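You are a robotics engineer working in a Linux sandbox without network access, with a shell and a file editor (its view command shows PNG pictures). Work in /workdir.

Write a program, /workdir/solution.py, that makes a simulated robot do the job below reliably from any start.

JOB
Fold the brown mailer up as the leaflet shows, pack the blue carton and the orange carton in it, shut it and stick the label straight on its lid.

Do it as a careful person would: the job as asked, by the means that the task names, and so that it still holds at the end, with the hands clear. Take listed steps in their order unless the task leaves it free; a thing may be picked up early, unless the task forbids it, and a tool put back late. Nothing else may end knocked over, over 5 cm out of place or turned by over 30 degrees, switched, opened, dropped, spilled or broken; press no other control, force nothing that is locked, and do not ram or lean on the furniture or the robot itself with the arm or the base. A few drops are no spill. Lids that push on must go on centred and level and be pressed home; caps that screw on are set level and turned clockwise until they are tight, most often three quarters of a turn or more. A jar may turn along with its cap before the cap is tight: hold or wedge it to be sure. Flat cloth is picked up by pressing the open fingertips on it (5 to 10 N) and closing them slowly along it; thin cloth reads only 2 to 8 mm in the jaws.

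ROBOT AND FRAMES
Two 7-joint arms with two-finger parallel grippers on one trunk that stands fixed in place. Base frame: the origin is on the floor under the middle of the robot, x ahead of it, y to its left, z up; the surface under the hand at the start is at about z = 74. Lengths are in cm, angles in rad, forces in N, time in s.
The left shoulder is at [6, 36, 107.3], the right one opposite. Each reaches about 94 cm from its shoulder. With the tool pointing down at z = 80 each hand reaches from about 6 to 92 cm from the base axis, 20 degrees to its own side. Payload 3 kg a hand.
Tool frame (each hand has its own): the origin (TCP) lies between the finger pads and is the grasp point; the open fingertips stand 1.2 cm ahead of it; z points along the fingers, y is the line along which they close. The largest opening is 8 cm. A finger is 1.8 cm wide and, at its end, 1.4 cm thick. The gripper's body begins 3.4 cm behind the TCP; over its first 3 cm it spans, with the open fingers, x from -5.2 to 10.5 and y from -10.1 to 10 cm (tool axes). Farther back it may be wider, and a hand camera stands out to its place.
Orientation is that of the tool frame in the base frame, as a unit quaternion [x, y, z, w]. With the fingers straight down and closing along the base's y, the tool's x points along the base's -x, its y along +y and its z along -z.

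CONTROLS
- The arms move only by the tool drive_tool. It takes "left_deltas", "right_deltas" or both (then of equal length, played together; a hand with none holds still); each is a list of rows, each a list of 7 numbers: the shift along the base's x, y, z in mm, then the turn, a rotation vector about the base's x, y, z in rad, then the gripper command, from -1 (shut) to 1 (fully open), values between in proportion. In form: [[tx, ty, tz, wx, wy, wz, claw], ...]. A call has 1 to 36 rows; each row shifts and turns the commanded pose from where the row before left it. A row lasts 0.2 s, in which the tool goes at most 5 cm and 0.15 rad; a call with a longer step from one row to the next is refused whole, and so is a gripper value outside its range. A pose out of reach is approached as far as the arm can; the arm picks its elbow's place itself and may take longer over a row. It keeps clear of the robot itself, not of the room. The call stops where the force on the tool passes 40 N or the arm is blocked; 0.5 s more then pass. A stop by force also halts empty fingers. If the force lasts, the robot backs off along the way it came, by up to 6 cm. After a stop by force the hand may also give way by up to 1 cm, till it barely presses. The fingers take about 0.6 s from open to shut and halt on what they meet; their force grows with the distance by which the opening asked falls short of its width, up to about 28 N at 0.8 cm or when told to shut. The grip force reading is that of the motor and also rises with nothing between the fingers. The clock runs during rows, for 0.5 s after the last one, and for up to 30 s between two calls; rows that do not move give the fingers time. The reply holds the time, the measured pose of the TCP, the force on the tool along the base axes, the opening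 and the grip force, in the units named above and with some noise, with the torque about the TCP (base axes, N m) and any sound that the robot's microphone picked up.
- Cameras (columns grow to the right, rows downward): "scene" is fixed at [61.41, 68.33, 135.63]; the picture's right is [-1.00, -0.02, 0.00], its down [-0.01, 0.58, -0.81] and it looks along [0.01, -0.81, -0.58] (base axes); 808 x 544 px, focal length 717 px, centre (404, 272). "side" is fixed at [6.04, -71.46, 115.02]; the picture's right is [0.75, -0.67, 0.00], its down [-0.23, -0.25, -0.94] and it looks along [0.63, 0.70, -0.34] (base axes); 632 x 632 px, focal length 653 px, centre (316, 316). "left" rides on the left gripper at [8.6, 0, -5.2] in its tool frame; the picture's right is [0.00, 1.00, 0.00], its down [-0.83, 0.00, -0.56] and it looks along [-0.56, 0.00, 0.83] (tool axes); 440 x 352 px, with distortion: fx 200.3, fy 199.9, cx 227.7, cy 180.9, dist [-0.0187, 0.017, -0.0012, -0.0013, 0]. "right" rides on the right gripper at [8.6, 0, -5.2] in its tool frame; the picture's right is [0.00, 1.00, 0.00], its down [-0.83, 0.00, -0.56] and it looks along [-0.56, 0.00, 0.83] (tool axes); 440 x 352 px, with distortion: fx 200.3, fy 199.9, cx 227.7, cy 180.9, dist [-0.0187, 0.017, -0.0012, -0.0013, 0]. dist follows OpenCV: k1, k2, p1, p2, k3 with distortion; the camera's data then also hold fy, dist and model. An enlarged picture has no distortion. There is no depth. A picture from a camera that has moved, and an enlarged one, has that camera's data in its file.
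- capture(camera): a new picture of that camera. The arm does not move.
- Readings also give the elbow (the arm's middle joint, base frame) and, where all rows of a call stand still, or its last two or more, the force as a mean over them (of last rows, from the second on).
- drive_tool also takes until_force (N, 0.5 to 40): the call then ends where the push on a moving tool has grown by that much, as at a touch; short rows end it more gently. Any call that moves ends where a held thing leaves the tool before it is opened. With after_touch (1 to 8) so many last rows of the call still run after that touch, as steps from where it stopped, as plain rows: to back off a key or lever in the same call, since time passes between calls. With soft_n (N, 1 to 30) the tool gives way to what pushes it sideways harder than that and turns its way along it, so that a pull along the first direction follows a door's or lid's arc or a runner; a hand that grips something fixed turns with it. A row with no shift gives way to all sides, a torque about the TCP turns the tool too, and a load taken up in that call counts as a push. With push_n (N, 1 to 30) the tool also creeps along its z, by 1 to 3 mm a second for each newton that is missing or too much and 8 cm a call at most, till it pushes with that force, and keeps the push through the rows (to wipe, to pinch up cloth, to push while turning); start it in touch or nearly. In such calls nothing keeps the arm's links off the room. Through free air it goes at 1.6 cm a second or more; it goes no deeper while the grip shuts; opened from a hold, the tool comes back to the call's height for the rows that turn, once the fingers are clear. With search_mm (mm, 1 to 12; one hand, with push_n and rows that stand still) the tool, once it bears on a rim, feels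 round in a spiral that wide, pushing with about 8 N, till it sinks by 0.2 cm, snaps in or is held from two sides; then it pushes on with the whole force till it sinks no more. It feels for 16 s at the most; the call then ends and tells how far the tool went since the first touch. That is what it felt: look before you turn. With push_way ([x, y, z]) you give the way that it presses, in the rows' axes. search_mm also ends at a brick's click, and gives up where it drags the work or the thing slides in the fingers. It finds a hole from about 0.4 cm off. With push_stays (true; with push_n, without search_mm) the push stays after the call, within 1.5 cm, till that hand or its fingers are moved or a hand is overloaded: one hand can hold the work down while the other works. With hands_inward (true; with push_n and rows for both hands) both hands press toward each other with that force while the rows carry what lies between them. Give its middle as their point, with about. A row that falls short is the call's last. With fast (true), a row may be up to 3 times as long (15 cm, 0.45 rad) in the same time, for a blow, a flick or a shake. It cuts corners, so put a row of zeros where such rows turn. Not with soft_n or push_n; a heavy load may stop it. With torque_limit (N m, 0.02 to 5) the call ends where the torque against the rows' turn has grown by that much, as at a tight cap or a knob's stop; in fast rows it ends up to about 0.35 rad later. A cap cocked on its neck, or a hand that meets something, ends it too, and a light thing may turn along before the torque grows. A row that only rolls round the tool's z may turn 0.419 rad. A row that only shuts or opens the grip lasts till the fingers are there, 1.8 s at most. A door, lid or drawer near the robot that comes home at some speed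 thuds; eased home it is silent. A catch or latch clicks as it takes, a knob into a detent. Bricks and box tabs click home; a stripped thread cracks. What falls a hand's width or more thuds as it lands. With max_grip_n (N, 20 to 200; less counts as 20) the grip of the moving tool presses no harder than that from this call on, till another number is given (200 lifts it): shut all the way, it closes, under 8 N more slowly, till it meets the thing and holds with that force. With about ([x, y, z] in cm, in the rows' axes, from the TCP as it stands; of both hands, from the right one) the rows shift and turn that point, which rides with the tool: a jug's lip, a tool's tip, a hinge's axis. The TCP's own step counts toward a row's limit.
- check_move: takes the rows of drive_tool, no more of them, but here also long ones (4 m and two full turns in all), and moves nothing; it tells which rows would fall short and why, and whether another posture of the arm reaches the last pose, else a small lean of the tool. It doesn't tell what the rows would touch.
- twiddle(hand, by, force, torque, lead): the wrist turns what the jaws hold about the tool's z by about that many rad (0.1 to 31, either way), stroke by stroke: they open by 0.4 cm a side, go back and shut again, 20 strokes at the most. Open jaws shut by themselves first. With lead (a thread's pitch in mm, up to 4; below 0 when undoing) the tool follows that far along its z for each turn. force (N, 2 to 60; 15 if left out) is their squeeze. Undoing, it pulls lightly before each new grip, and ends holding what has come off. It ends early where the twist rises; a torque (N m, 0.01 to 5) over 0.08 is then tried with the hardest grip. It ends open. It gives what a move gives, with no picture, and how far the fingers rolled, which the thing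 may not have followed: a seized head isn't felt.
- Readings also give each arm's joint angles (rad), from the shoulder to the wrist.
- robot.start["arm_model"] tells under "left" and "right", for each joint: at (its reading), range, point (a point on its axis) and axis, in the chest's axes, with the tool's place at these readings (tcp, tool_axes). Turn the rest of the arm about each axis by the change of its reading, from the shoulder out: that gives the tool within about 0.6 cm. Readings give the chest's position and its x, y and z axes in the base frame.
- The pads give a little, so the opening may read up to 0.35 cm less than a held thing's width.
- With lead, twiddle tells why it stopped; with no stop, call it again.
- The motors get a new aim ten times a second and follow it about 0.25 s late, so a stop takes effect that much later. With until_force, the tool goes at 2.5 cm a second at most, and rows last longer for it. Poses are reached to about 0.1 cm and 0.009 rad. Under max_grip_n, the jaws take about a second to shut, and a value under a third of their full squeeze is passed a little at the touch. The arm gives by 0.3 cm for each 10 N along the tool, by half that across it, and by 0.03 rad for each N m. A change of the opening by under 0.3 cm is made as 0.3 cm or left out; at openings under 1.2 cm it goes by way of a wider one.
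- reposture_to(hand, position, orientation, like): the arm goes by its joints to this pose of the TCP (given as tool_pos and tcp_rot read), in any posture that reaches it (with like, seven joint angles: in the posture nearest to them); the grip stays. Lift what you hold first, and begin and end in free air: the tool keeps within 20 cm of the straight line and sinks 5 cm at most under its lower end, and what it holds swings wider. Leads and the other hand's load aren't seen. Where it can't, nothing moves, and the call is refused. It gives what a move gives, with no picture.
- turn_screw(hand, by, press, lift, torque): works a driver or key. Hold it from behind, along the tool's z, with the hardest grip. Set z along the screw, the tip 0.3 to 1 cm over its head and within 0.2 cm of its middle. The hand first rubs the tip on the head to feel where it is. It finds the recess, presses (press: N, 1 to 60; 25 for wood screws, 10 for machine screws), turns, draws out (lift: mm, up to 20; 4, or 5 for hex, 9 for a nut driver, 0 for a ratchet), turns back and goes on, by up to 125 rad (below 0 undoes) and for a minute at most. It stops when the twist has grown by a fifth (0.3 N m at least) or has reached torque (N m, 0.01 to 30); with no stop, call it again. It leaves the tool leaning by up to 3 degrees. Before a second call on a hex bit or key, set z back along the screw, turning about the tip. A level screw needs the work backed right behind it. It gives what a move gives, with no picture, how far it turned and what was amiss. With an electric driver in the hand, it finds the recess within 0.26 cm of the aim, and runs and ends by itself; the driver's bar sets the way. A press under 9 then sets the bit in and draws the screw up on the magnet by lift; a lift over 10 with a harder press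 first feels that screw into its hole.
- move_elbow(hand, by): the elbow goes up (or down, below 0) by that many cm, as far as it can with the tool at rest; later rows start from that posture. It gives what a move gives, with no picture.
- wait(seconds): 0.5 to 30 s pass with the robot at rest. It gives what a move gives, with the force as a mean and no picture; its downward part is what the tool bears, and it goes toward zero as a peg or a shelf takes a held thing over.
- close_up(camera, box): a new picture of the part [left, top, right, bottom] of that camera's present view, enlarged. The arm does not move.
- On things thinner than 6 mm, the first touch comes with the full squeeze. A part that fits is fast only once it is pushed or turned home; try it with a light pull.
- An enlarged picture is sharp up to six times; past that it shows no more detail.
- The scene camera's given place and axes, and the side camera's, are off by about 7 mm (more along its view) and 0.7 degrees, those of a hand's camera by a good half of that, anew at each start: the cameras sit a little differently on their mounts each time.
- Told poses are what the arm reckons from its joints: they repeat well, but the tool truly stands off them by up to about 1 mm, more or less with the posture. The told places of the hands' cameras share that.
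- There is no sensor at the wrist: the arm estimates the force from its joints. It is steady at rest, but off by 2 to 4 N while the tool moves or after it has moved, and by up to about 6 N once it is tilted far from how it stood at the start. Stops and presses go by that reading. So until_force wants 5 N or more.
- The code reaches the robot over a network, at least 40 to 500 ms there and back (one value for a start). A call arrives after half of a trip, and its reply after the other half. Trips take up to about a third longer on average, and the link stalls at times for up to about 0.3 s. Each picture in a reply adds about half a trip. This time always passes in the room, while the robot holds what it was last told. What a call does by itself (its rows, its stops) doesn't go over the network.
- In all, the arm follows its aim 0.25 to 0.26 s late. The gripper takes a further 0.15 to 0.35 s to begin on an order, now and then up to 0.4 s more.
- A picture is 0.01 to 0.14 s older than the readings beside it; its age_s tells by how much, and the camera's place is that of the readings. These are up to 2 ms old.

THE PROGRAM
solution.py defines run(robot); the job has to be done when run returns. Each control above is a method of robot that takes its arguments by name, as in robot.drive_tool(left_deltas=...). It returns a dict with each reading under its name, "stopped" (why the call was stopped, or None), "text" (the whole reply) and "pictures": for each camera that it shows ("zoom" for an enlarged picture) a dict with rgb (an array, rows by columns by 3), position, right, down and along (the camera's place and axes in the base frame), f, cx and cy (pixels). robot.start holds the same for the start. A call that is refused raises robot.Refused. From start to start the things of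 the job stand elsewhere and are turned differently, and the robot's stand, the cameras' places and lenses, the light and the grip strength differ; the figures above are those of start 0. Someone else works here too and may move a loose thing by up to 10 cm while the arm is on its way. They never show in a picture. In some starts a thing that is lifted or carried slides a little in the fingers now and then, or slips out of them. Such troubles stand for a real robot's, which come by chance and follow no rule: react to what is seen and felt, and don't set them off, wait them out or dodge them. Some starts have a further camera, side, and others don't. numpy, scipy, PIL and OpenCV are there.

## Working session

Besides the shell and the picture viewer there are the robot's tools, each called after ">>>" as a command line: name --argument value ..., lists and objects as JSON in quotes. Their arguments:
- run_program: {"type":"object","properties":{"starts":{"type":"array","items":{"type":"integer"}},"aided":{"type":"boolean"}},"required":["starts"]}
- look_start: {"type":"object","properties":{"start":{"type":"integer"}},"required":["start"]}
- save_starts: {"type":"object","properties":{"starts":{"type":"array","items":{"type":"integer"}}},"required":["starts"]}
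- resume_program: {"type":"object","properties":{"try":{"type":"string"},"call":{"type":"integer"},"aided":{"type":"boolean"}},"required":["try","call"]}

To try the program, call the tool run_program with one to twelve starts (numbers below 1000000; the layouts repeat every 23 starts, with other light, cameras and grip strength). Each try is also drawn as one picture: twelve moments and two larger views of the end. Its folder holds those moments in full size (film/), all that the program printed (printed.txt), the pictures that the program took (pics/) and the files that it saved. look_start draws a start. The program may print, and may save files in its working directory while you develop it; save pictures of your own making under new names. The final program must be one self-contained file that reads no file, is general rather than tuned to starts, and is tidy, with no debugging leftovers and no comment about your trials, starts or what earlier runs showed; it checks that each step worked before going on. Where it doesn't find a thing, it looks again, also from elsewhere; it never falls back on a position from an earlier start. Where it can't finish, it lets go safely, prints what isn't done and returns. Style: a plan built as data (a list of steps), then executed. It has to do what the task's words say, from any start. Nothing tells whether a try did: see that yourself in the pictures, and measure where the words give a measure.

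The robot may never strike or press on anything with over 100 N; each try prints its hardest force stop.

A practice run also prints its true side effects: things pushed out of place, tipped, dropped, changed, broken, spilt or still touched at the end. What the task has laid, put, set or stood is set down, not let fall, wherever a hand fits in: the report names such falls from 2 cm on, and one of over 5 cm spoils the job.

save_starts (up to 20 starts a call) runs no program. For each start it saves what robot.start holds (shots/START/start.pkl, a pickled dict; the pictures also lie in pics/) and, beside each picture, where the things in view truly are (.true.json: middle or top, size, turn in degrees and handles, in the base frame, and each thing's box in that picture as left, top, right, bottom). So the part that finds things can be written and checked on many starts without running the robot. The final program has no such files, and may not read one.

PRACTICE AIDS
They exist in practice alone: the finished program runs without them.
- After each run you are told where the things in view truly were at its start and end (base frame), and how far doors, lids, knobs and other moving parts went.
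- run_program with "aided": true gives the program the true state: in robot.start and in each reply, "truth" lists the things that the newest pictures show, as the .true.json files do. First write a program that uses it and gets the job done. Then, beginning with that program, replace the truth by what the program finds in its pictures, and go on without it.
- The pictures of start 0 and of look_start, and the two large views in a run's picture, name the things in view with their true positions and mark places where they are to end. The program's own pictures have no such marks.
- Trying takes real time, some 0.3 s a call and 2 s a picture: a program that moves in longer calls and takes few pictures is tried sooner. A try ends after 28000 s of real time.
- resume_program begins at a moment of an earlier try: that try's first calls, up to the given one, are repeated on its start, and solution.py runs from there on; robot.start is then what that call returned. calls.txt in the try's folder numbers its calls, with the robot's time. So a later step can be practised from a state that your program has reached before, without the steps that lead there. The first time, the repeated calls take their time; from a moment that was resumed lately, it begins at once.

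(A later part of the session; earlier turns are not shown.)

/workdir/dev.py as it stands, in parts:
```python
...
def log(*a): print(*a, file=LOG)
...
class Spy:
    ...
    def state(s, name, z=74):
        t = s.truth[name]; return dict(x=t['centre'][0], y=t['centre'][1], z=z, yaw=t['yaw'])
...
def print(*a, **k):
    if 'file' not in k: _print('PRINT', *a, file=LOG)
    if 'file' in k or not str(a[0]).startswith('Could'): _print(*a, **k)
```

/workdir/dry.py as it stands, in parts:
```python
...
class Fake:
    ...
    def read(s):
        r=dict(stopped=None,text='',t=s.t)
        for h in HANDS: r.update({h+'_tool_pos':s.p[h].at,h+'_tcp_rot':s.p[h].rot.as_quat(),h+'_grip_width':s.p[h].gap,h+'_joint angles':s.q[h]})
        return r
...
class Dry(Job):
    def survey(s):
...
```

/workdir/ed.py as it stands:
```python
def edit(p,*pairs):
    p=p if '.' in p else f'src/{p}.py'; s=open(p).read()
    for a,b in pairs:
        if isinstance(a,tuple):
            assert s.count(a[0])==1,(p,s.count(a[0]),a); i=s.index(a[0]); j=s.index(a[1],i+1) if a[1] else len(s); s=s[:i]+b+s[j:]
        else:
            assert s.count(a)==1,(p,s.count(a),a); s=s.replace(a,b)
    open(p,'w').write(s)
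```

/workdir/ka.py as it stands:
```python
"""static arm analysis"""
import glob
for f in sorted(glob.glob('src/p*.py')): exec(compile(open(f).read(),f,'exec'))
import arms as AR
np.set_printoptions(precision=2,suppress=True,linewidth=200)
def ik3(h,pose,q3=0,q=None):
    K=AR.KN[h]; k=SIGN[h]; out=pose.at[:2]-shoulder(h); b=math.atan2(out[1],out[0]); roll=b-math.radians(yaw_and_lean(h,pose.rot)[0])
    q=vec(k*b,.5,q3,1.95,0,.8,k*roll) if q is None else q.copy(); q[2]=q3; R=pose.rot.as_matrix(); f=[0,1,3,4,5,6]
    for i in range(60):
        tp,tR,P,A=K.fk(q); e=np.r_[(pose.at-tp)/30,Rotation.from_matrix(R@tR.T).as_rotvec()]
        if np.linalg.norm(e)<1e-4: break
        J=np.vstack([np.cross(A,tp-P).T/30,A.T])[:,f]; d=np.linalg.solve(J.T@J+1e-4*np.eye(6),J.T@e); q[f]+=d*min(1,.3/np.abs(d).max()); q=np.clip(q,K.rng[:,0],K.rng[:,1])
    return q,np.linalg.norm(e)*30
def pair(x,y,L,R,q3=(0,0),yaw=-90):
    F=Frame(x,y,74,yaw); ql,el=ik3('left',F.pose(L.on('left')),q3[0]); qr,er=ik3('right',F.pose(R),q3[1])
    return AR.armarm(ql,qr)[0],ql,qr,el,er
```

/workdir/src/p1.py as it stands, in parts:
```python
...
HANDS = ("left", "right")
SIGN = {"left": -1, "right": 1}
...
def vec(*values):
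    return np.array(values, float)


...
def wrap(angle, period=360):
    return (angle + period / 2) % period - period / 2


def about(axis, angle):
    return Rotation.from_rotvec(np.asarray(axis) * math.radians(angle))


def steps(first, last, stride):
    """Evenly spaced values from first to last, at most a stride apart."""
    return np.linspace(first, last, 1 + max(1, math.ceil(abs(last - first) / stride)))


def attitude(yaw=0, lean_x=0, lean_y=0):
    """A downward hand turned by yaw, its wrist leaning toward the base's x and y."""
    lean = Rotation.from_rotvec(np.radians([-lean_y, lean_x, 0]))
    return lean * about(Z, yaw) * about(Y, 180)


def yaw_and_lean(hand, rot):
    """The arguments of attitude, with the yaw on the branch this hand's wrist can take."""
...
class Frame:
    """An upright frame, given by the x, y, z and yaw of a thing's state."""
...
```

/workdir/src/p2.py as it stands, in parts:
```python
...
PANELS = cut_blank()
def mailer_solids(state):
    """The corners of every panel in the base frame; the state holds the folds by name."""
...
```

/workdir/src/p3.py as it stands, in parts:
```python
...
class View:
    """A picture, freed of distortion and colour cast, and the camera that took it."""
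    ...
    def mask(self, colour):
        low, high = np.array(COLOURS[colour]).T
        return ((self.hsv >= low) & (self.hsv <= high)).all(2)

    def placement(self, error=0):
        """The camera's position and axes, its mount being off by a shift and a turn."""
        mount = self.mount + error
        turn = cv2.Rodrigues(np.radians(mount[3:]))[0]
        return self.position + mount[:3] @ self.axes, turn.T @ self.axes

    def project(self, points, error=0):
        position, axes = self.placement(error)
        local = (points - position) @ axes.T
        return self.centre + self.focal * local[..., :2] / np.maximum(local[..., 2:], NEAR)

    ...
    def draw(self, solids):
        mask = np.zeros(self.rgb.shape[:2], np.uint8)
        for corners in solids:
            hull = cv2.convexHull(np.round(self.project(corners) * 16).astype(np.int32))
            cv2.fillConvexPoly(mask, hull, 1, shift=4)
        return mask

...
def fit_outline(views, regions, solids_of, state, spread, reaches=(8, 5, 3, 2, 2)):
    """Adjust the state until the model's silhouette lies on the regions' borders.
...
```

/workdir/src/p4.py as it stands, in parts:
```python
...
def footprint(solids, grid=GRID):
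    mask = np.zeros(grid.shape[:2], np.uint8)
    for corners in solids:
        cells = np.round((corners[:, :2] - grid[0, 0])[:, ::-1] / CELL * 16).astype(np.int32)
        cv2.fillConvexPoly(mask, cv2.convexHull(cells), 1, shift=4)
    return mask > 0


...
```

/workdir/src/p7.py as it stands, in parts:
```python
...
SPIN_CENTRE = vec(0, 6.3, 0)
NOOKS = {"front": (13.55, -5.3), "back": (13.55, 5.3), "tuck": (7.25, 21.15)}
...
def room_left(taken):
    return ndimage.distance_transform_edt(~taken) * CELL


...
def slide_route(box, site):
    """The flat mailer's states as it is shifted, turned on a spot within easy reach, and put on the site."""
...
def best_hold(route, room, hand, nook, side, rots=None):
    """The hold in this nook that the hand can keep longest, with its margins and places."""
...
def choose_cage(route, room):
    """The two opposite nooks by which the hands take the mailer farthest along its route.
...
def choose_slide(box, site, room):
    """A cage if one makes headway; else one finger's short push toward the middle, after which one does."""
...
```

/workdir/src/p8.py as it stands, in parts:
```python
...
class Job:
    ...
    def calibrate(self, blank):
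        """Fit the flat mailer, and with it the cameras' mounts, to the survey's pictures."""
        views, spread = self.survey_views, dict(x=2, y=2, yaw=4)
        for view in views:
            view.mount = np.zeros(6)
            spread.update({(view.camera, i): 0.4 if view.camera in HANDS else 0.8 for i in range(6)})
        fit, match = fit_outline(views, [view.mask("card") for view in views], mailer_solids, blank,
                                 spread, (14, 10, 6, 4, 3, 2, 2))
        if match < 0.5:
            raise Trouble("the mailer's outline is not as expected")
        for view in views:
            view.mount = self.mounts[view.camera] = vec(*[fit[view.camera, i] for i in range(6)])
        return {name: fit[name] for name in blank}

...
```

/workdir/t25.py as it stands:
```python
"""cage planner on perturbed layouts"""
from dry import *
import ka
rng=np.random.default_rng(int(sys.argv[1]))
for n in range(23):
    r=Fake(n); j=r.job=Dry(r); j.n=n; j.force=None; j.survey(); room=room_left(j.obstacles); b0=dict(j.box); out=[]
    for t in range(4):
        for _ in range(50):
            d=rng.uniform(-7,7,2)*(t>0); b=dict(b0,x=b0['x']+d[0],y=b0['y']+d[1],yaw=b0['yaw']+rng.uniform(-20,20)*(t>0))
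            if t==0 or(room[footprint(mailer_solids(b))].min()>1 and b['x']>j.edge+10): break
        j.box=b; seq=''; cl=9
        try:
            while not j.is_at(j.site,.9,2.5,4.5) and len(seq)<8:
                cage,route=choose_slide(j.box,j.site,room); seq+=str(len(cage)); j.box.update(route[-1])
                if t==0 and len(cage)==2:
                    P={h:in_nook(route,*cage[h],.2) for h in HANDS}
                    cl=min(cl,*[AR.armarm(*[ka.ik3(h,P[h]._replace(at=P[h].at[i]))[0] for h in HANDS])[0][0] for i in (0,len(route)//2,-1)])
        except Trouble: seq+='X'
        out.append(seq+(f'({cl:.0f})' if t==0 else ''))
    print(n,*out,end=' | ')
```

```bash
cd /workdir; cat dry.py; cat > t30.py <<'E'
from dry import *
n=int(sys.argv[1])
r=Fake(n); j=r.job=Dry(r); j.n=n; j.force=None; j.survey(); room=room_left(j.obstacles)
print(j.box,j.site,j.edge)
img=np.dstack([j.obstacles*255,j.table*60,0*j.table]).astype(np.uint8)
img[footprint(mailer_solids(j.box))]+=np.uint8([0,0,120])
img[footprint(mailer_solids(j.site))]+=np.uint8([0,100,0])
for k in range(2):
    whole=slide_route(j.box,j.site)
    print('box',{k:round(v,1) for k,v in j.box.items()},len(whole))
    for hand,nook,side in product(HANDS,NOOKS,HANDS):
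        hold,m,at=best_hold(whole,room,hand,nook,side)
        print(hand,nook,side,at[0].round(),yaw_and_lean(hand,hold[2]).round(),m[:8].round(1))
    try: cage,route=choose_slide(j.box,j.site,room)
    except Trouble as t: print(t); break
    print({h:(c[0],c[1],yaw_and_lean(h,c[2]).round()) for h,c in cage.items()},len(route)); j.box.update(route[-1])
cv2.imwrite('v/a.png',cv2.resize(img[::-1,::-1,::-1],None,fx=3,fy=3,interpolation=0))
E
python3 t30.py 17
```

```text
"""offline dry run: kinematics + clearances"""
import sys,pickle,glob
for f in sorted(glob.glob('src/p*.py')): exec(compile(open(f).read(),f,'exec'))
import arms as AR, geom
np.set_printoptions(precision=2,suppress=True,linewidth=200)
LAY=pickle.load(open('v/layouts.pkl','rb'))
EDGE=[44,39,43,44,39,44,49,43,49,44,49,44,44,44,49,39,39,49,54,39,44,49,44]
ENDS=[(-54,35),(-41,44),(-46,40),(-41,45),(-51,35),(-55,30),(-50,35),(-51,34),(-41,45),(-55,32),(-41,45),(-55,35),(-55,30),(-56,30),(-46,39),(-40,45),(-45,39),(-48,39),(-37,48),(-54,35),(-46,40),(-52,34),(-41,41)]
SHORT={'front':'fw','back':'bw','lid':'l','tuck':'tf'}
for sd in HANDS:
    for k,v in {'front ear':'fe','back ear':'be','outer':'ow','top':'wt','inner':'iw','wing':'lw'}.items(): SHORT[f'{sd} {k}']=sd[0]+v
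class Fake:
    class Refused(Exception): pass
    def __init__(s,n):
        S=pickle.load(open(f'shots/{n}/start.pkl','rb')); s.t=0; s.log=[]; s.step=''; s.tag=''
        s.p={h:Pose(vec(*S[h+'_tool_pos']),Rotation.from_quat(S[h+'_tcp_rot']),8) for h in HANDS}; s.q={h:vec(*S[h+'_joint angles']) for h in HANDS}; s.start=s.read()
    def read(s):
        r=dict(stopped=None,text='',t=s.t)
        for h in HANDS: r.update({h+'_tool_pos':s.p[h].at,h+'_tcp_rot':s.p[h].rot.as_quat(),h+'_grip_width':s.p[h].gap,h+'_joint angles':s.q[h]})
        return r
    def drive_tool(s,**kw):
        rows={h:kw[h+'_deltas'] for h in HANDS if h+'_deltas' in kw}
        f=sys._getframe()
        while f.f_back and not(f.f_code.co_filename.endswith('p8.py') and f.f_code.co_name!='move'): f=f.f_back
        for i in range(len(next(iter(rows.values())))):
            err={}
            for h in rows:
                r=vec(*rows[h][i]); assert np.linalg.norm(r[:3])<=50 and np.linalg.norm(r[3:6])<=.15,r
                s.p[h]=Pose(s.p[h].at+r[:3]/10,Rotation.from_rotvec(r[3:6])*s.p[h].rot,r[6]*4+4); s.q[h],err[h]=AR.KN[h].ik(s.p[h].at,s.p[h].rot,s.q[h],n=12)
            s.t+=.2; s.log.append(dict(step=s.step,line=f.f_lineno,p=dict(s.p),q=dict(s.q),err=err,box=dict(s.job.box or {}),pre=s.pre))
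        s.t+=.8; return s.read()
    def wait(s,seconds): s.t+=seconds; return s.read()
    def reposture_to(s,hand,position,orientation,like): s.q[hand],e=AR.KN[hand].ik(s.p[hand].at,s.p[hand].rot,like); s.t+=3; return s.read()
def st(t,z=74): return dict(x=t['centre'][0],y=t['centre'][1],z=z,yaw=t['yaw'])
class Dry(Job):
    def survey(s):
        n=s.n; T=LAY[n]; s.box=st(T['brown mailer']); s.cartons={c:st(T[c+' carton']) for c in CARTON_SLOTS}; s.label=st(T['label'],81.5); s.edge=EDGE[n]
        s.table=(GRID[...,0]>s.edge)&(GRID[...,1]>ENDS[n][0])&(GRID[...,1]<ENDS[n][1])
        S=pickle.load(open(f'shots/{n}/start.pkl','rb')); v=[View(c,p) for c,p in S['pictures'].items()]
        near=footprint(mailer_solids(s.box)+[block(*CARTON)(c)[0] for c in s.cartons.values()])
        s.leaf=ndimage.binary_opening(s.table&(from_above(v,'table',74)==0)&(room_left(near)>2)&(GRID[...,0]>s.edge+36)&(from_above(v[:1],'white',74)>0),iterations=1)
        s.obstacles=s.leaf|footprint(block(*LABEL,0)(s.label)+feeder_top(s.label))
        s.site,s.bench,s.keep_out=choose_sites(s.box,s.edge,s.table,s.obstacles,s.cartons)
        if s.force: s.site.update(y=s.force[1]); s.bench.update(x=s.force[0],y=s.force[1])
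        s.packed=set(); s.stuck=False
    def look(s): s.go_home()
    def capture(s,c): return None
    def is_packed(s,c): return c in s.packed
    def pack(s,c): Job.pack(s,c); s.packed.add(c)
    def label_is_on(s): return s.stuck
    def stick_label(s): Job.stick_label(s); s.stuck=True
    def check_carton_held(s): pass
    def confirm(s,*h): pass
    def press_side(s,h): Job.press_side(s,h); s.arms.clicks+=1
    def shut_lid(s): s.box['lid']=-2; Job.shut_lid(s)
def dry(n,force=None,upto=99):
    r=Fake(n); j=r.job=Dry(r); j.n=n; j.force=force
    G=globals(); G['find_carton']=lambda v,c,z,w:j.cartons[c]; G['find_label']=lambda *a:j.label; G['fit_label']=lambda v,f,s,sp:(s,1)
    pose=j.arms.pose; j.arms.pose=lambda h:(lambda p:p.opened(.3) if p.gap<.01 else p)(pose(h))
    def feel(h,goal,speed=1.5): j.arms.move({h:[goal.shifted(z=1.5 if r.step.startswith(('slide','fold the back')) and goal.gap==0 else .7)]},speed)
    j.arms.feel=feel; count={}
    for s in make_plan(j)[:upto]:
        r.step=s.title
        for k in range(s.tries):
            if s.done(): break
            r.pre=dict(j.box or {}); count[s.title]=k+1
            try: s.action()
            except Trouble as e: print('   TROUBLE',s.title,e); return r,j,count
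            j.look()
    return r,j,count
def kin_report(r):
    out={}
    for e in r.log:
        k=(e['step'][:22],e['line'])
        for h,x in e['err'].items():
            m=AR.KN[h].margin(e['q'][h])
            if x>.3 or m.min()<.03: out[k+(h[0],'reach')]=max(out.get(k+(h[0],'reach'),(0,)),(round(x,1),f'q{m.argmin()+1}'))
    for e in r.log[::3]:
        d=AR.armarm(e['q']['left'],e['q']['right'])[0]; k=(e['step'][:22],e['line'],'arms')
        if d[0]<2: out[k]=min(out.get(k,(9,)),d)
    return out
if __name__=='__main__':
    for n in map(int,sys.argv[1:]):
        r,j,c=dry(n); print(n,f"site {j.site['x']:.0f},{j.site['y']} bench {j.bench['x']:.0f} t={r.t:.0f}",{k.split()[0]+k.split()[2][0]:v for k,v in c.items() if k.startswith(('move','slide'))},'blocked',((swept(EDGE_SWEEP,j.site)|swept(BENCH_SWEEP,j.site,j.bench))&j.obstacles).sum())
        for k,v in kin_report(r).items(): print('    ',k,v)
{'x': 66.9, 'y': 11.1, 'z': 74, 'yaw': -148.0} {'x': 55.7, 'y': 6, 'z': 74, 'yaw': -90} 49
box {'x': 66.9, 'y': 11.1, 'z': 74, 'yaw': -148.0} 30
left front left [76. 26.] [ 0. -0. -0.] [-1.  -1.  -1.  -1.  -1.  -0.5  0.7  1.2]
left front right [49.  9.] [ 0. -0. -0.] [10. 10. 10. 10. 10. 10. 10. 10.]
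left back left [85. 13.] [ 0. -0. -0.] [-3.2 -1.8 -0.5  0.9  1.7  1.7  1.6  1.6]
left back right [58. -4.] [ 0. -0. -0.] [10. 10. 10. 10. 10. 10. 10. 10.]
left tuck left [88. -4.] [ 0. -0. -0.] [-12.1 -10.8  -9.5  -8.2  -7.   -5.7  -4.5  -3.2]
left tuck right [ 71. -14.] [ 0. -0. -0.] [-3.6 -2.5 -1.3 -0.2  0.9  1.9  3.   4.1]
right front left [76. 26.] [ 0. -0. -0.] [-15.  -14.  -13.  -12.  -10.9 -10.   -9.   -8. ]
right front right [49.  9.] [ 0. -0. -0.] [10. 10. 10. 10. 10. 10. 10. 10.]
right back left [85. 13.] [ 0. -0. -0.] [-13.8 -12.6 -11.4 -10.2  -9.1  -7.9  -6.8  -5.6]
right back right [58. -4.] [ 0. -0. -0.] [10. 10. 10. 10. 10. 10. 10. 10.]
right tuck left [88. -4.] [ 0. -0. -0.] [-9.  -7.7 -6.4 -5.1 -3.8 -2.5 -1.2  0.1]
right tuck right [ 71. -14.] [180.   0.  -0.] [8.9 9.  9.  9.  9.  9.  9.  9. ]
{'left': ('front', 'right', array([ 0., -0., -0.]))} 5
box {'x': np.float64(72.3), 'y': np.float64(10.3), 'z': 74, 'yaw': -148.0} 34
left front left [82. 25.] [ 0. -0. -0.] [-1. -1. -1. -1. -1. -1. -1. -1.]
left front right [55.  8.] [ 0. -0. -0.] [10. 10. 10. 10. 10. 10. 10. 10.]
left back left [90. 12.] [ 0. -0. -0.] [-8.6 -7.2 -5.9 -4.5 -3.2 -1.8 -0.5  0.9]
left back right [63. -5.] [ 0. -0. -0.] [ 8.4  9.6 10.  10.  10.  10.  10.  10. ]
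left tuck left [93. -5.] [ 0. -0. -0.] [-17.3 -16.  -14.7 -13.4 -12.1 -10.8  -9.6  -8.3]
left tuck right [ 77. -15.] [ 0. -0. -0.] [-8.4 -7.2 -6.1 -4.9 -3.8 -2.6 -1.5 -0.4]
right front left [82. 25.] [ 0. -0. -0.] [-18.6 -17.6 -16.6 -15.6 -14.6 -13.6 -12.6 -11.6]
right front right [55.  8.] [ 0. -0. -0.] [10. 10. 10. 10. 10. 10. 10. 10.]
right back left [90. 12.] [ 0. -0. -0.] [-18.  -16.8 -15.6 -14.5 -13.3 -12.2 -11.1  -9.9]
right back right [63. -5.] [ 0. -0. -0.] [10. 10. 10. 10. 10. 10. 10. 10.]
right tuck left [93. -5.] [ 0. -0. -0.] [-13.7 -12.4 -11.2  -9.9  -8.6  -7.3  -6.1  -4.8]
right tuck right [ 77. -15.] [180.   0.  -0.] [3.5 4.8 6.2 7.5 8.9 9.  9.  9. ]
there is no room for a finger beside the mailer
```

```bash
cd /workdir; cat > t31.py <<'E'
from dry import *
n=int(sys.argv[1])
r=Fake(n); j=r.job=Dry(r); j.n=n; j.force=None; j.survey(); room=room_left(j.obstacles); box=j.box; site=j.site
for hand, nook, side, lean in product(HANDS, NOOKS, HANDS, (0, 9, 18)):
        way = Frame(**box).turn.apply(SPIN_CENTRE - [SIGN[side] * NOOKS[nook][0], NOOKS[nook][1], 0])
        route = [dict(box, x=box["x"] + x, y=box["y"] + y)
                 for x, y, _ in np.outer(steps(0, 5.5, 1.5), way / np.linalg.norm(way))]
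        leaning = [about(Z, math.degrees(math.atan2(way[1], way[0]))) * attitude(yaw, lean) for yaw in (0, 180)]
        hold, margins, _ = best_hold(route, room, hand, nook, side, lean and leaning)
        if margins.min()>-3: print(hand,nook,side,lean,way.round(),margins.round(1),room[footprint(mailer_solids(route[-1]))].min(),len(choose_cage(slide_route(route[-1], site), room)[1]),yaw_and_lean(hand,hold[2]).round())
E
python3 t31.py 17
```

```text
left front left 0 [ -5. -17.   0.] [-1. -1. -1. -1. -1.] 5.5 0 [ 0. -0. -0.]
left front left 9 [ -5. -17.   0.] [-1. -1. -1. -1. -1.] 5.5 0 [-107.   -3.   -9.]
left front left 18 [ -5. -17.   0.] [-1. -1. -1. -1. -1.] 5.5 0 [-107.   -5.  -17.]
left front right 0 [18. -3.  0.] [10. 10. 10. 10. 10.] 1.0 0 [ 0. -0. -0.]
left front right 9 [18. -3.  0.] [11.7 11.7 11.7 11.7 11.7] 1.0 0 [-9.  9. -1.]
left front right 18 [18. -3.  0.] [11.7 11.7 11.7 11.7 11.7] 1.0 0 [-9. 18. -3.]
left back left 9 [-11.  -8.   0.] [-0.8 -0.1  0.7  1.4  2.2] 3.5 0 [-144.   -7.   -5.]
left back left 18 [-11.  -8.   0.] [0.8 1.5 2.2 2.9 3.6] 3.5 0 [-144.  -15.  -11.]
left back right 0 [12.  6.  0.] [10. 10. 10. 10. 10.] 0.0 0 [ 0. -0. -0.]
left back right 9 [12.  6.  0.] [4.4 4.4 4.4 4.4 4.4] 0.0 0 [28.  8.  4.]
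left back right 18 [12.  6.  0.] [4.4 4.4 4.4 4.4 4.4] 0.0 0 [28. 16.  8.]
left tuck right 18 [-2. 16.  0.] [0.6 1.5 2.3 3.2 4. ] 0.0 0 [-84.  -2.  18.]
right front right 0 [18. -3.  0.] [10. 10. 10. 10. 10.] 1.0 0 [ 0. -0. -0.]
right front right 9 [18. -3.  0.] [8.3 8.3 8.3 8.3 8.3] 1.0 0 [-9.  9. -1.]
right front right 18 [18. -3.  0.] [8.3 8.3 8.3 8.3 8.1] 1.0 0 [-9. 18. -3.]
right back right 0 [12.  6.  0.] [10. 10. 10. 10. 10.] 0.0 0 [ 0. -0. -0.]
right back right 9 [12.  6.  0.] [13.9 12.6 11.2  9.9  8.5] 0.0 0 [28.  8.  4.]
right back right 18 [12.  6.  0.] [10.3  9.   7.6  6.3  4.9] 0.0 0 [28. 16.  8.]
right tuck right 0 [-2. 16.  0.] [9.6 9.3 9.  8.6 8.3] 0.0 0 [ 0. -0. -0.]
right tuck right 9 [-2. 16.  0.] [9.  8.6 8.2 7.8 7.4] 0.0 0 [96. -1.  9.]
right tuck right 18 [-2. 16.  0.] [8.  7.5 7.1 6.6 6.1] 0.0 0 [96. -2. 18.]
```

View /workdir/v/a.png

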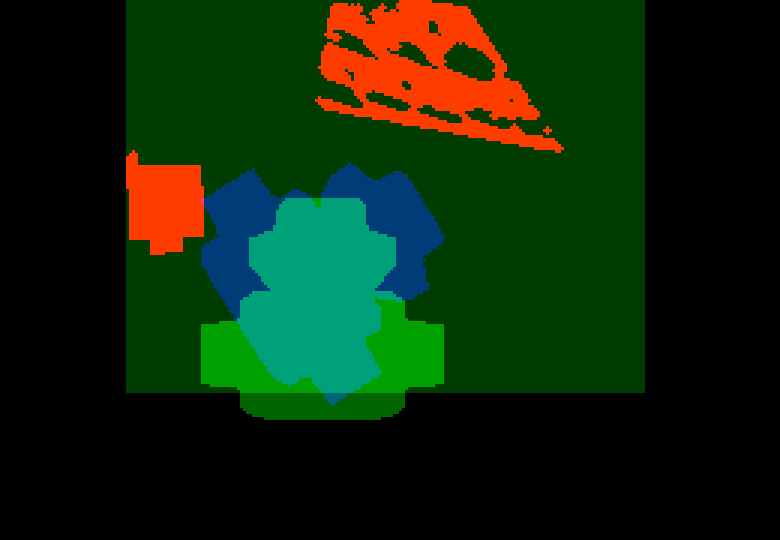

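```bash
cd /workdir; python3 - <<'E'
from ed import edit
edit('p7',("""            pushes.append((len(onward) - lean / 9, {hand: hold}, route))""",
"""            distance = math.hypot(route[-1]["x"] - site["x"], route[-1]["y"] - site["y"])
            pushes.append((len(onward) - lean / 9 - distance, {hand: hold}, route))"""))
E
python3 t25.py 1; echo; python3 t25.py 2
```

```text
0 22(9) 222 12 22 | 1 2(9) 2 2 2 | 2 2(9) 2 2 2 | 3 22(9) 22 22 22 | 4 22(9) 22 22 22 | 5 2(9) 2 2 2 | 6 2(9) 2 2 2 | 7 2(9) 2 2 2 | 8 2(6) 2 2 2 | 9 22(9) 22 22 X | 10 22(9) 22 22 22 | 11 22(9) 22 22 22 | 12 12(9) 2 2 2 | 13 22(9) 22 22 22 | 14 22(9) 22 22 22 | 15 22(9) 22 22 22 | 16 22(9) 2 2 22 | 17 112(9) 2 11X 2 | 18 22(9) 22 22 22 | 19 2(9) 2 2 2 | 20 22(9) 222 22 122 | 21 2(9) 12 2 2 | 22 22(9) 22 22 22 | 
0 22(9) 2 22 22 | 1 2(9) 2 2 2 | 2 2(9) 2 2 2 | 3 22(9) 22 22 22 | 4 22(9) 22 22 22 | 5 2(9) 2 2 2 | 6 2(9) 2 2 2 | 7 2(9) 2 2 2 | 8 2(6) 2 22 12 | 9 22(9) 22 22 22 | 10 22(9) 22 22 22 | 11 22(9) 22 22 22 | 12 12(9) 2 2 2 | 13 22(9) 22 222 22 | 14 22(9) 22 22 22 | 15 22(9) 22 22 122 | 16 22(9) 2 22 2 | 17 112(9) 122 12 2 | 18 22(9) 22 22 22 | 19 2(9) 12 12 2 | 20 22(9) 22 22 22 | 21 2(9) 2 2 2 | 22 22(9) 22 22 22 | 
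```

```bash
cd /workdir; ls runs | tail -18; ls runs/075_start138 | head -80 | tr '\n' ' '; cat > ds.py <<'E'
"""dataset helpers"""
import sys,pickle,glob,zlib,time
for f in sorted(glob.glob('src/p*.py')): exec(compile(open(f).read(),f,'exec'))
np.set_printoptions(precision=2,suppress=True,linewidth=220)
LONG = {'front': 'front wall', 'back': 'back wall', 'lid': 'lid', 'tuck': 'tuck flap'}
SHORT = {'front': 'fw', 'back': 'bw', 'lid': 'l', 'tuck': 'tf'}
for _s in HANDS:
    for _k, _v, _a in (('front ear',) * 2 + ('fe',), ('back ear',) * 2 + ('be',), ('outer', 'outer wall', 'o'), ('top', 'wall top', 't'), ('inner', 'inner wall', 'i'), ('wing', 'lid wing', 'w')):
        LONG[f'{_s} {_k}'] = f'{_s} {_v}'; SHORT[f'{_s} {_k}'] = _s[0].upper() + _a
def load(f): return pickle.loads(zlib.decompress(open(f,'rb').read()))
def thing(d,name,z=74):
    t=d['truth'][name]; return dict(x=t['centre'][0],y=t['centre'][1],z=z,yaw=t['yaw'])
def true_box(d): return {**thing(d,'brown mailer'),**{k:d['truth'][v]['now'] for k,v in LONG.items() if v in d['truth']}}
def views_of(d,cams=None): return [View(c,p,d['mounts'].get(c,np.zeros(6))) for c,p,n in d['pics'] if cams is None or c in cams]
def overlay(v,solids=None,scale=1,col=(255,0,255),im=None):
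    if im is None: im=cv2.resize((v.rgb.clip(0,1)*255).astype(np.uint8),None,fx=scale,fy=scale,interpolation=cv2.INTER_CUBIC)
    for c in solids or []:
        h=cv2.convexHull(np.round(((v.project(c)+.5)*scale-.5)*16).astype(np.int32)); cv2.polylines(im,[h],True,col,1,cv2.LINE_AA,4)
    return im
def sheet(ims,cols,name='v/a.png'):
    H=max(i.shape[0] for i in ims); W=max(i.shape[1] for i in ims)
    ims=[cv2.copyMakeBorder(i,0,H-i.shape[0],0,W-i.shape[1],0) for i in ims]; ims+=[ims[0]*0]*(-len(ims)%cols)
    cv2.imwrite(name,np.vstack([np.hstack(ims[i:i+cols]) for i in range(0,len(ims),cols)])[...,::-1])
E
cat > t32.py <<'E'
from ds import *
fs=sorted(glob.glob('runs/075_start138/look_*.pk'))
ims=[]
for f in fs:
    d=load(f); print(f[-6:-3],d['step'],[c for c,_,_ in d['pics']])
for f in [fs[i] for i in (4,6,9,11,13,-2)]:
    d=load(f)
    for v in views_of(d,HANDS): ims.append(overlay(v))
sheet(ims,4)
E
python3 t32.py
```

```text
072_start7
073_start7
074_start115
074_start120
074_start121
074_start124
074_start130
074_start132
074_start133
074_start134
075_start138
075_start143
075_start144
075_start147
075_start151
075_start153
075_start155
075_start157
calls.txt cap_016.pk cap_019.pk cap_240.pk cap_243.pk cap_259.pk cap_262.pk conf_034.pk conf_050.pk conf_065.pk conf_079.pk conf_094.pk conf_113.pk conf_134.pk conf_147.pk conf_165.pk conf_184.pk conf_212.pk conf_277.pk conf_292.pk conf_307.pk conf_319.pk conf_331.pk film film.png log.txt look_014.pk look_031.pk look_047.pk look_062.pk look_077.pk look_092.pk look_111.pk look_132.pk look_145.pk look_163.pk look_182.pk look_210.pk look_238.pk look_257.pk look_275.pk look_290.pk look_305.pk look_317.pk look_329.pk look_341.pk pics printed.txt solution.py state_00.pk state_01.pk state_02.pk state_03.pk state_04.pk state_05.pk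 state_06.pk state_07.pk state_08.pk state_09.pk state_10.pk state_11.pk state_12.pk state_13.pk state_14.pk state_15.pk state_16.pk state_17.pk survey_010.pk trace.pk 014 find the things ['left', 'right', 'scene']
031 move the orange carton aside ['left', 'right', 'scene']
047 slide the mailer to the table's edge ['left', 'right', 'scene']
062 slide the mailer to the table's edge ['left', 'right', 'scene']
077 slide the mailer to the table's edge ['left', 'right', 'scene']
092 fold the front wall up ['left', 'right', 'scene']
111 raise the back wall ['left', 'right', 'scene']
132 fold the back wall up ['left', 'right', 'scene']
145 draw the mailer to the bench ['left', 'right', 'scene']
163 fold the right ears in ['left', 'right', 'scene']
182 fold the left ears in ['left', 'right', 'scene']
210 fold and lock the left side ['left', 'right', 'scene']
238 fold and lock the right side ['left', 'right', 'scene']
257 pack the blue carton ['left', 'right', 'scene']
275 pack the orange carton ['left', 'right', 'scene']
290 fold the left wing ['left', 'right', 'scene']
305 fold the right wing ['left', 'right', 'scene']
317 fold the tuck flap ['left', 'right', 'scene']
329 fold the tuck flap ['left', 'right', 'scene']
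341 fold the tuck flap ['left', 'right', 'scene']
```

View /workdir/v/a.png

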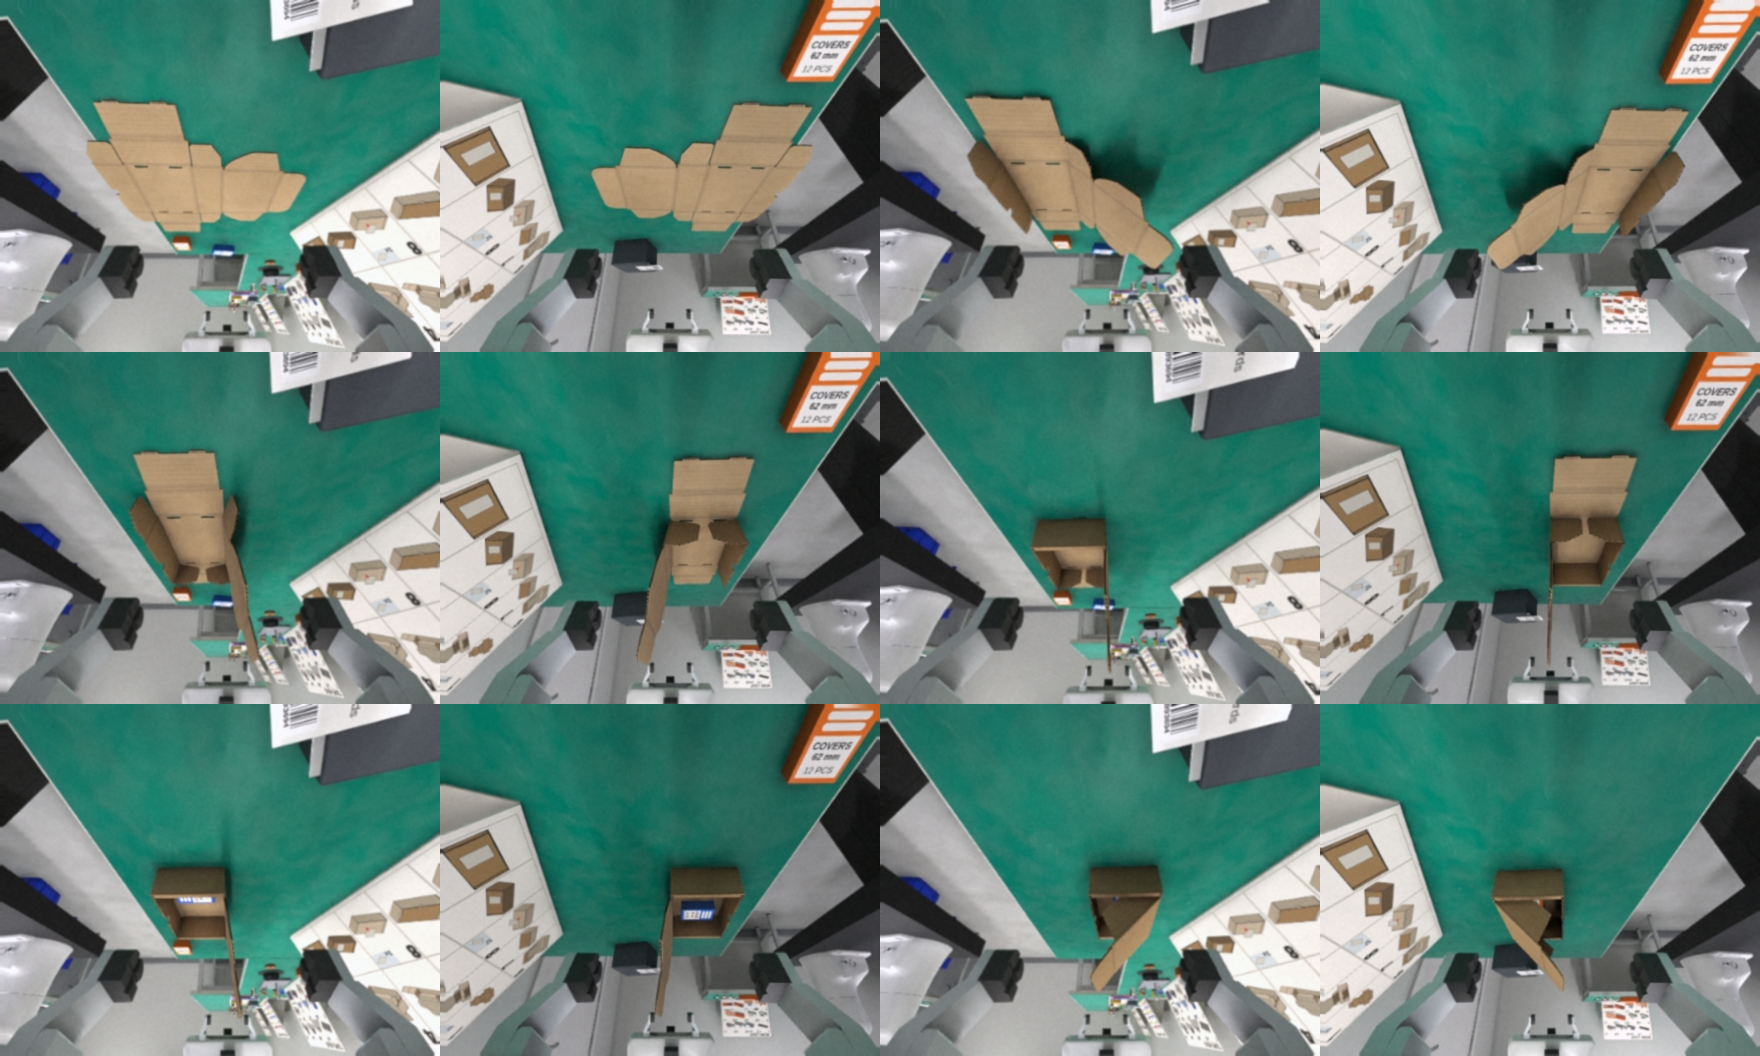

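```bash
cd /workdir; cat > t32.py <<'E'
from ds import *
ims=[]
for run,k in (('075_start138',13),('075_start143',10),('075_start147',11),('075_start151',-4),('074_start121',8),('075_start157',3),('074_start130',8),('075_start144',-5)):
    fs=sorted(glob.glob(f'runs/{run}/look_*.pk')); d=load(fs[min(k,len(fs)-1)]); v=views_of(d,HANDS)[len(ims)//2%2]
    a=overlay(v); m=np.dstack([v.mask('card')*255,v.mask('table')*120,v.mask('card')*0]).astype(np.uint8)
    ims+=[a,overlay(v,mailer_solids(true_box(d)),im=m,col=(255,255,255))]
sheet(ims,4)
E
python3 t32.py
```

```text
(no output)
```

View /workdir/v/a.png

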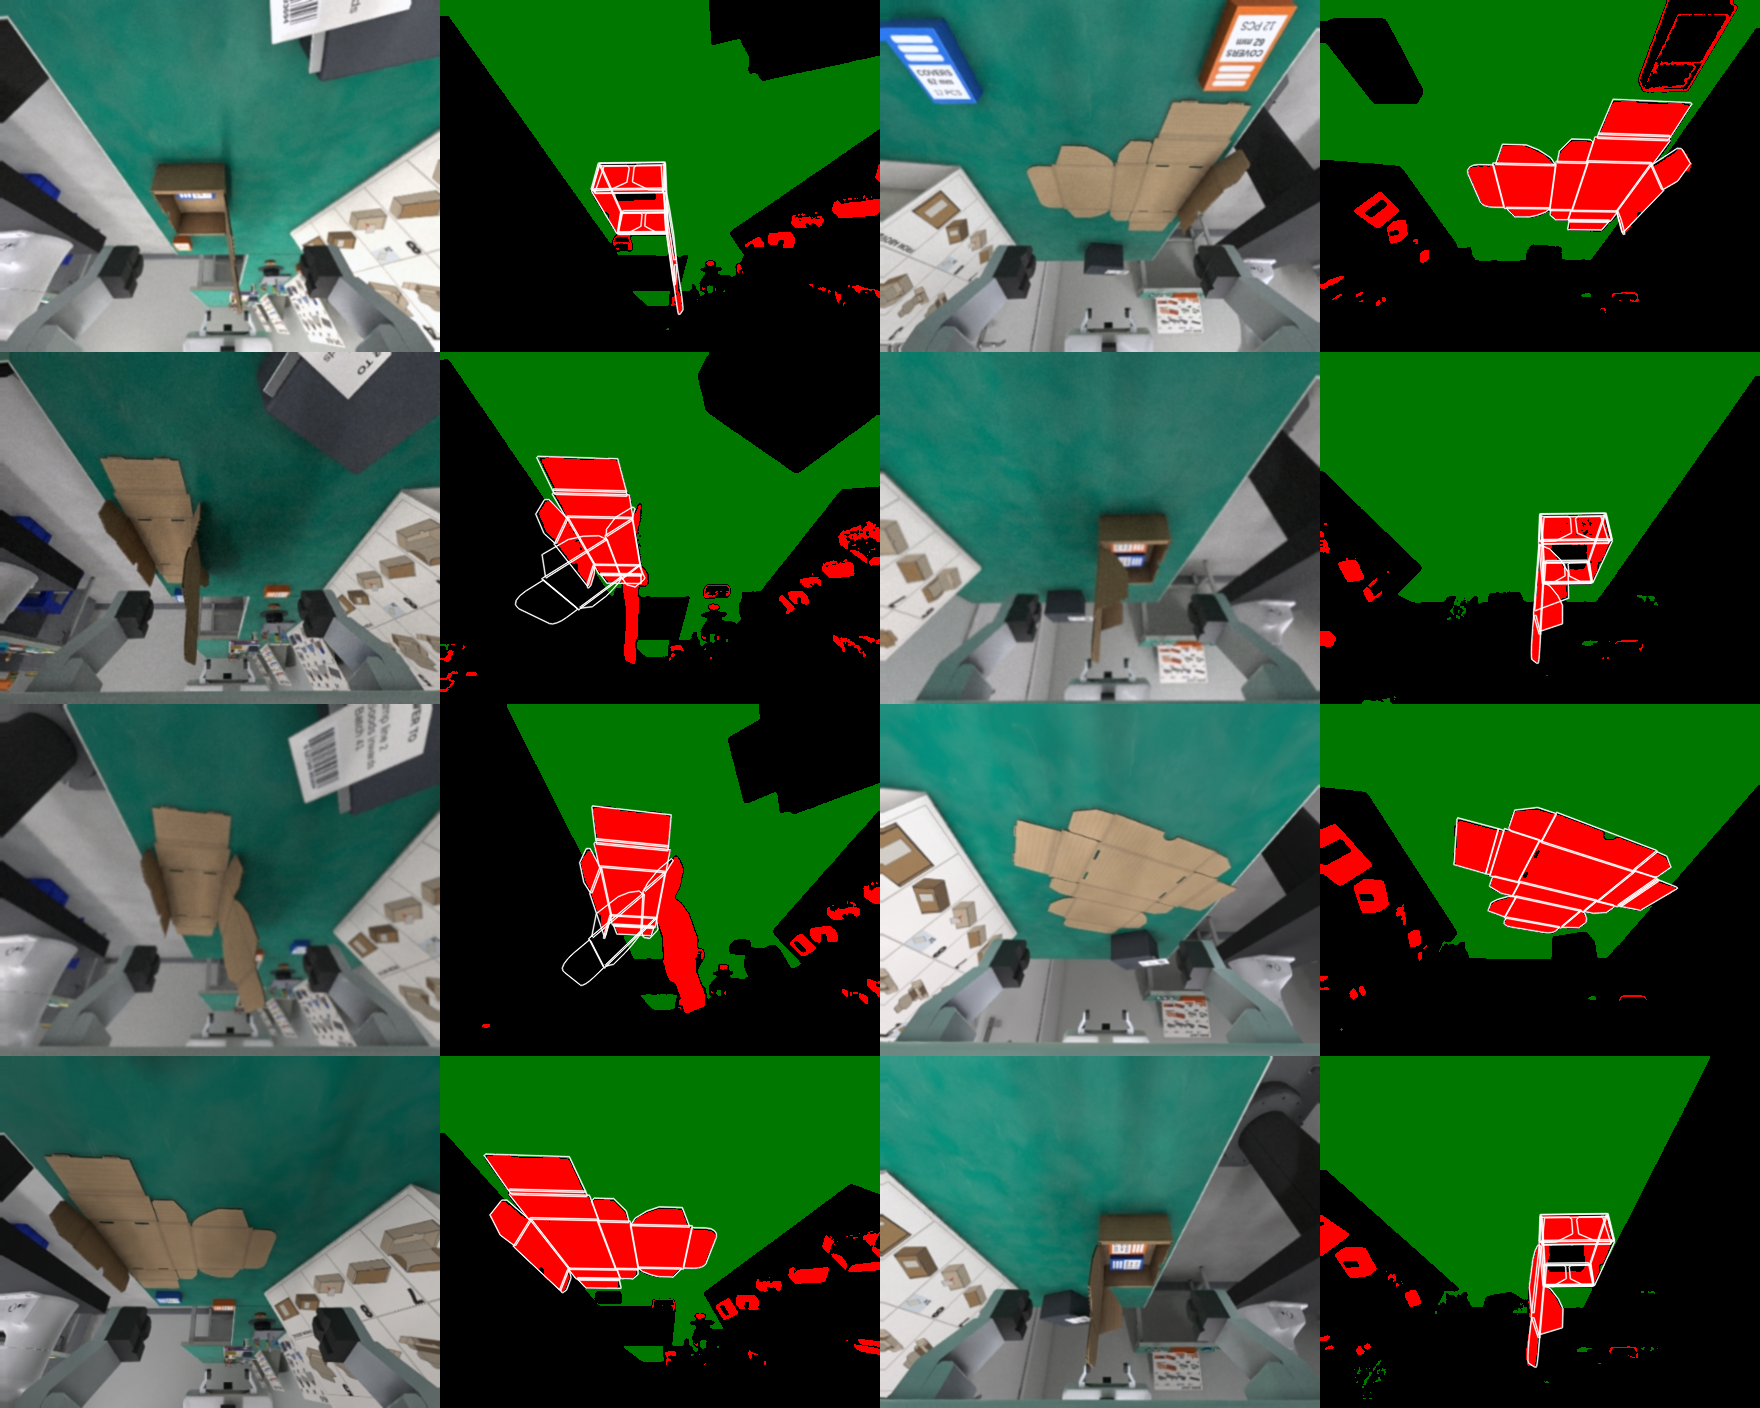

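```bash
cd /workdir; cat > trk.py <<'E'
from ds import *
def render(self, solids):
    """For each pixel, which of these thin solids is the nearest there, counting from 1."""
    position, axes = self.placement()
    numbers, nearest = np.zeros(self.rgb.shape[:2], np.uint8), np.full(self.rgb.shape[:2], np.inf, np.float32)
    for number, corners in enumerate(solids, 1):
        mask = self.draw([corners])
        left, top, width, height = cv2.boundingRect(mask)
        rows, columns = np.nonzero(mask[top:top + height, left:left + width])
        rows, columns = rows + top, columns + left
        local = (corners - position) @ axes.T
        normal = local[len(local) // 2] - local[0]
        slope = normal[:2] / self.focal
        depth = (local.mean(0) @ normal / ((columns - self.centre[0]) * slope[0] + (rows - self.centre[1]) * slope[1] + normal[2])).clip(local[:, 2].min(), local[:, 2].max())
        front = depth < nearest[rows, columns]
        numbers[rows[front], columns[front]], nearest[rows[front], columns[front]] = number, depth[front]
    return numbers
View.render=render
PAR=dict(shade=4,other=.5,prior=.3)
def mailer_score(views):
    layers=[]
    for v in views:
        card,table=v.mask('card'),v.mask('table')
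        layers.append((v,card,np.where(card,1,np.where(table,-1,-PAR['other'])).astype(np.float32),np.log(v.hsv[...,2]+.02)))
    def score(state):
        solids=mailer_solids(state); total=0
        for v,card,gain,shade in layers:
            numbers=v.render(solids); on=numbers>0
            total+=gain[on].sum()
            on&=card; n,s=numbers[on],shade[on]
            means=np.bincount(n,s)/np.maximum(np.bincount(n),1)
            total-=np.minimum(PAR['shade']*(s-means[n])**2,.7).sum() if len(n) else 0
        return total
    return score
RANGES={'back':(0,100),'lid':(-20,92),'front':(0,100),'tuck':(0,100),**{f'{s} {n}':(0,110) for s in HANDS for n in ('wing','front ear','back ear')}}
FOLDS=list(PANELS)[1:]
def track(views,expected,fine=True):
    score=mailer_score(views); state=dict({k:0 for k in FOLDS},**expected); first=dict(state); cnt=[0]
    def merit(s): cnt[0]+=1; return score(s)-PAR['prior']*sum(abs(s[k]-first[k]) for k in FOLDS)
    def best(changes): return max([state]+[{**state,**c} for c in changes],key=merit)
    for size in (1,.3):
        for _ in range(12):
            before=state
            for k,step in (('x',size),('y',size),('yaw',4*size)): state=best([{k:state[k]+d*step} for d in (-1,1)])
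            if state is before: break
        if size==1:
            for k,(lo,hi) in RANGES.items(): state=best([{k:a} for a in steps(lo,hi,12)])
            for s in HANDS: state=best([{f'{s} outer':o,f'{s} top':b,f'{s} inner':b} for o in (0,30,60,90) for b in (0,30,60,90) if b<=o])
        else:
            for k in FOLDS: state=best([{k:state[k]+d} for d in (-8,-4,4,8)])
    if not fine: return state,cnt[0]
    return fit_outline(views,[v.mask('card') for v in views],mailer_solids,state,dict(x=.5,y=.5,yaw=2,**{k:5 for k in FOLDS}),(5,3,2,2))
def fresh(d): return {k:d['truth'][v]['now'] for k,v in LONG.items() if v in d['truth'] and d['truth'][v]['t']>=d['t0']}
def report(d,s):
    t=thing(d,'brown mailer'); e=vec(s['x']-t['x'],s['y']-t['y'],wrap(s['yaw']-t['yaw']))
    return e,{SHORT[k]:(round(v),round(s[k]-v)) for k,v in fresh(d).items()}
if __name__=='__main__':
    for f in sorted(glob.glob(f'runs/{sys.argv[1]}/look_*.pk')):
        d=load(f); V=views_of(d,HANDS); t=time.time(); s,m=track(V,d['expected']); e,k=report(d,s)
        print(f[-6:-3],d['step'][:22].ljust(22),f'{time.time()-t:.1f}s m{m:.2f}',e,{a:b for a,b in k.items() if abs(b[1])>3})
E
python3 trk.py 075_start138
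```

```text
014 find the things        1.0s m0.81 [-0.02 -0.1  -0.21] {'tf': (0, 7), 'Rbe': (0, 4)}
031 move the orange carton 1.1s m0.76 [-0.09 -0.11 -0.24] {'Lw': (0, -4), 'Rbe': (0, 5), 'Rw': (0, -4)}
047 slide the mailer to th 1.4s m0.80 [-0.1   0.07 -0.2 ] {'tf': (0, -5), 'Lfe': (0, 6)}
062 slide the mailer to th 1.0s m0.75 [-0.2  -0.06  0.39] {'Rbe': (0, 6), 'Rt': (0, 4), 'Rw': (0, 6)}
077 slide the mailer to th 1.0s m0.75 [-0.08 -0.1  -0.27] {'Lt': (0, 4), 'Rbe': (0, 5), 'Rt': (0, 4), 'Rw': (0, 6)}
092 fold the front wall up 1.0s m0.79 [-0.06  0.09  0.62] {'Lfe': (-14, 4), 'Li': (0, 4), 'Rfe': (-14, 6), 'Rbe': (0, 4), 'Ro': (0, 4), 'Rt': (0, -4)}
111 raise the back wall    1.1s m0.75 [-0.01  0.09 -0.09] {'tf': (0, -4)}
132 fold the back wall up  1.0s m0.61 [0.49 0.24 0.22] {'Lbe': (-18, 6), 'Lt': (0, 5), 'Rbe': (-18, 19), 'Ro': (0, 5), 'Rt': (0, -6)}
145 draw the mailer to the 1.0s m0.75 [ 0.16  0.33 -0.13] {'Lfe': (-14, -4), 'Lo': (0, 4)}
163 fold the right ears in 1.0s m0.78 [-0.09 -0.06  0.18] {'Lt': (0, 4), 'Li': (0, -4), 'Rbe': (88, -5), 'Ro': (0, 4)}
182 fold the left ears in  1.0s m0.81 [-0.1   0.   -0.36] {'Lt': (0, 4), 'Rbe': (88, -6), 'Rt': (0, 6)}
210 fold and lock the left 1.0s m0.64 [-0.02  0.34 -0.15] {'Lfe': (89, -4), 'Lbe': (89, -4), 'Rfe': (87, -8), 'Rbe': (88, -8), 'Ro': (1, 4), 'Ri': (1, -4)}
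238 fold and lock the righ 0.9s m0.61 [ 0.07 -0.39  1.21] {'Lbe': (90, -13), 'Lo': (90, -9), 'Lt': (88, 4), 'Li': (92, 4), 'Rfe': (90, -9), 'Rbe': (90, -6), 'Ro': (90, -4), 'Ri': (90, -4), 'Rw': (-2, 6)}
257 pack the blue carton   1.0s m0.57 [-0.12 -0.36  0.62] {'Lt': (88, 10), 'Ro': (90, 7), 'Ri': (90, 4), 'Rw': (-2, 6)}
275 pack the orange carton 0.9s m0.68 [-0.18  0.42 -0.02] {'Rfe': (90, -7)}
290 fold the left wing     1.0s m0.64 [-0.2  -0.39  0.25] {'tf': (0, 5), 'Lt': (88, 10), 'Lw': (85, -9), 'Ro': (90, 8)}
305 fold the right wing    1.0s m0.67 [-0.08  0.39 -1.21] {'Lo': (90, 6), 'Lt': (88, 4), 'Rfe': (90, -5), 'Ro': (90, -4), 'Rw': (84, -8)}
317 fold the tuck flap     1.0s m0.44 [-0.11 -0.25  0.8 ] {'bw': (90, 10), 'l': (34, -19), 'tf': (-12, 23), 'Lbe': (90, 5), 'Lo': (90, 7), 'Lt': (88, -4), 'Li': (92, -8), 'Lw': (85, -63), 'Ro': (90, 9), 'Rt': (89, 8), 'Ri': (90, -4), 'Rw': (84, -66)}
329 fold the tuck flap     1.2s m0.40 [-0.06 -0.38 -0.56] {'bw': (90, 11), 'l': (45, -20), 'tf': (-5, 27), 'Lo': (90, 4), 'Lw': (87, -36), 'Ro': (90, 9), 'Rw': (87, -12)}
341 fold the tuck flap     1.4s m0.47 [0.01 0.49 0.53] {'l': (46, -17), 'tf': (-5, 16), 'Lfe': (90, -8), 'Lo': (90, 7), 'Lw': (87, -8), 'Rfe': (90, -10), 'Rt': (89, 7), 'Rw': (87, 31)}
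```

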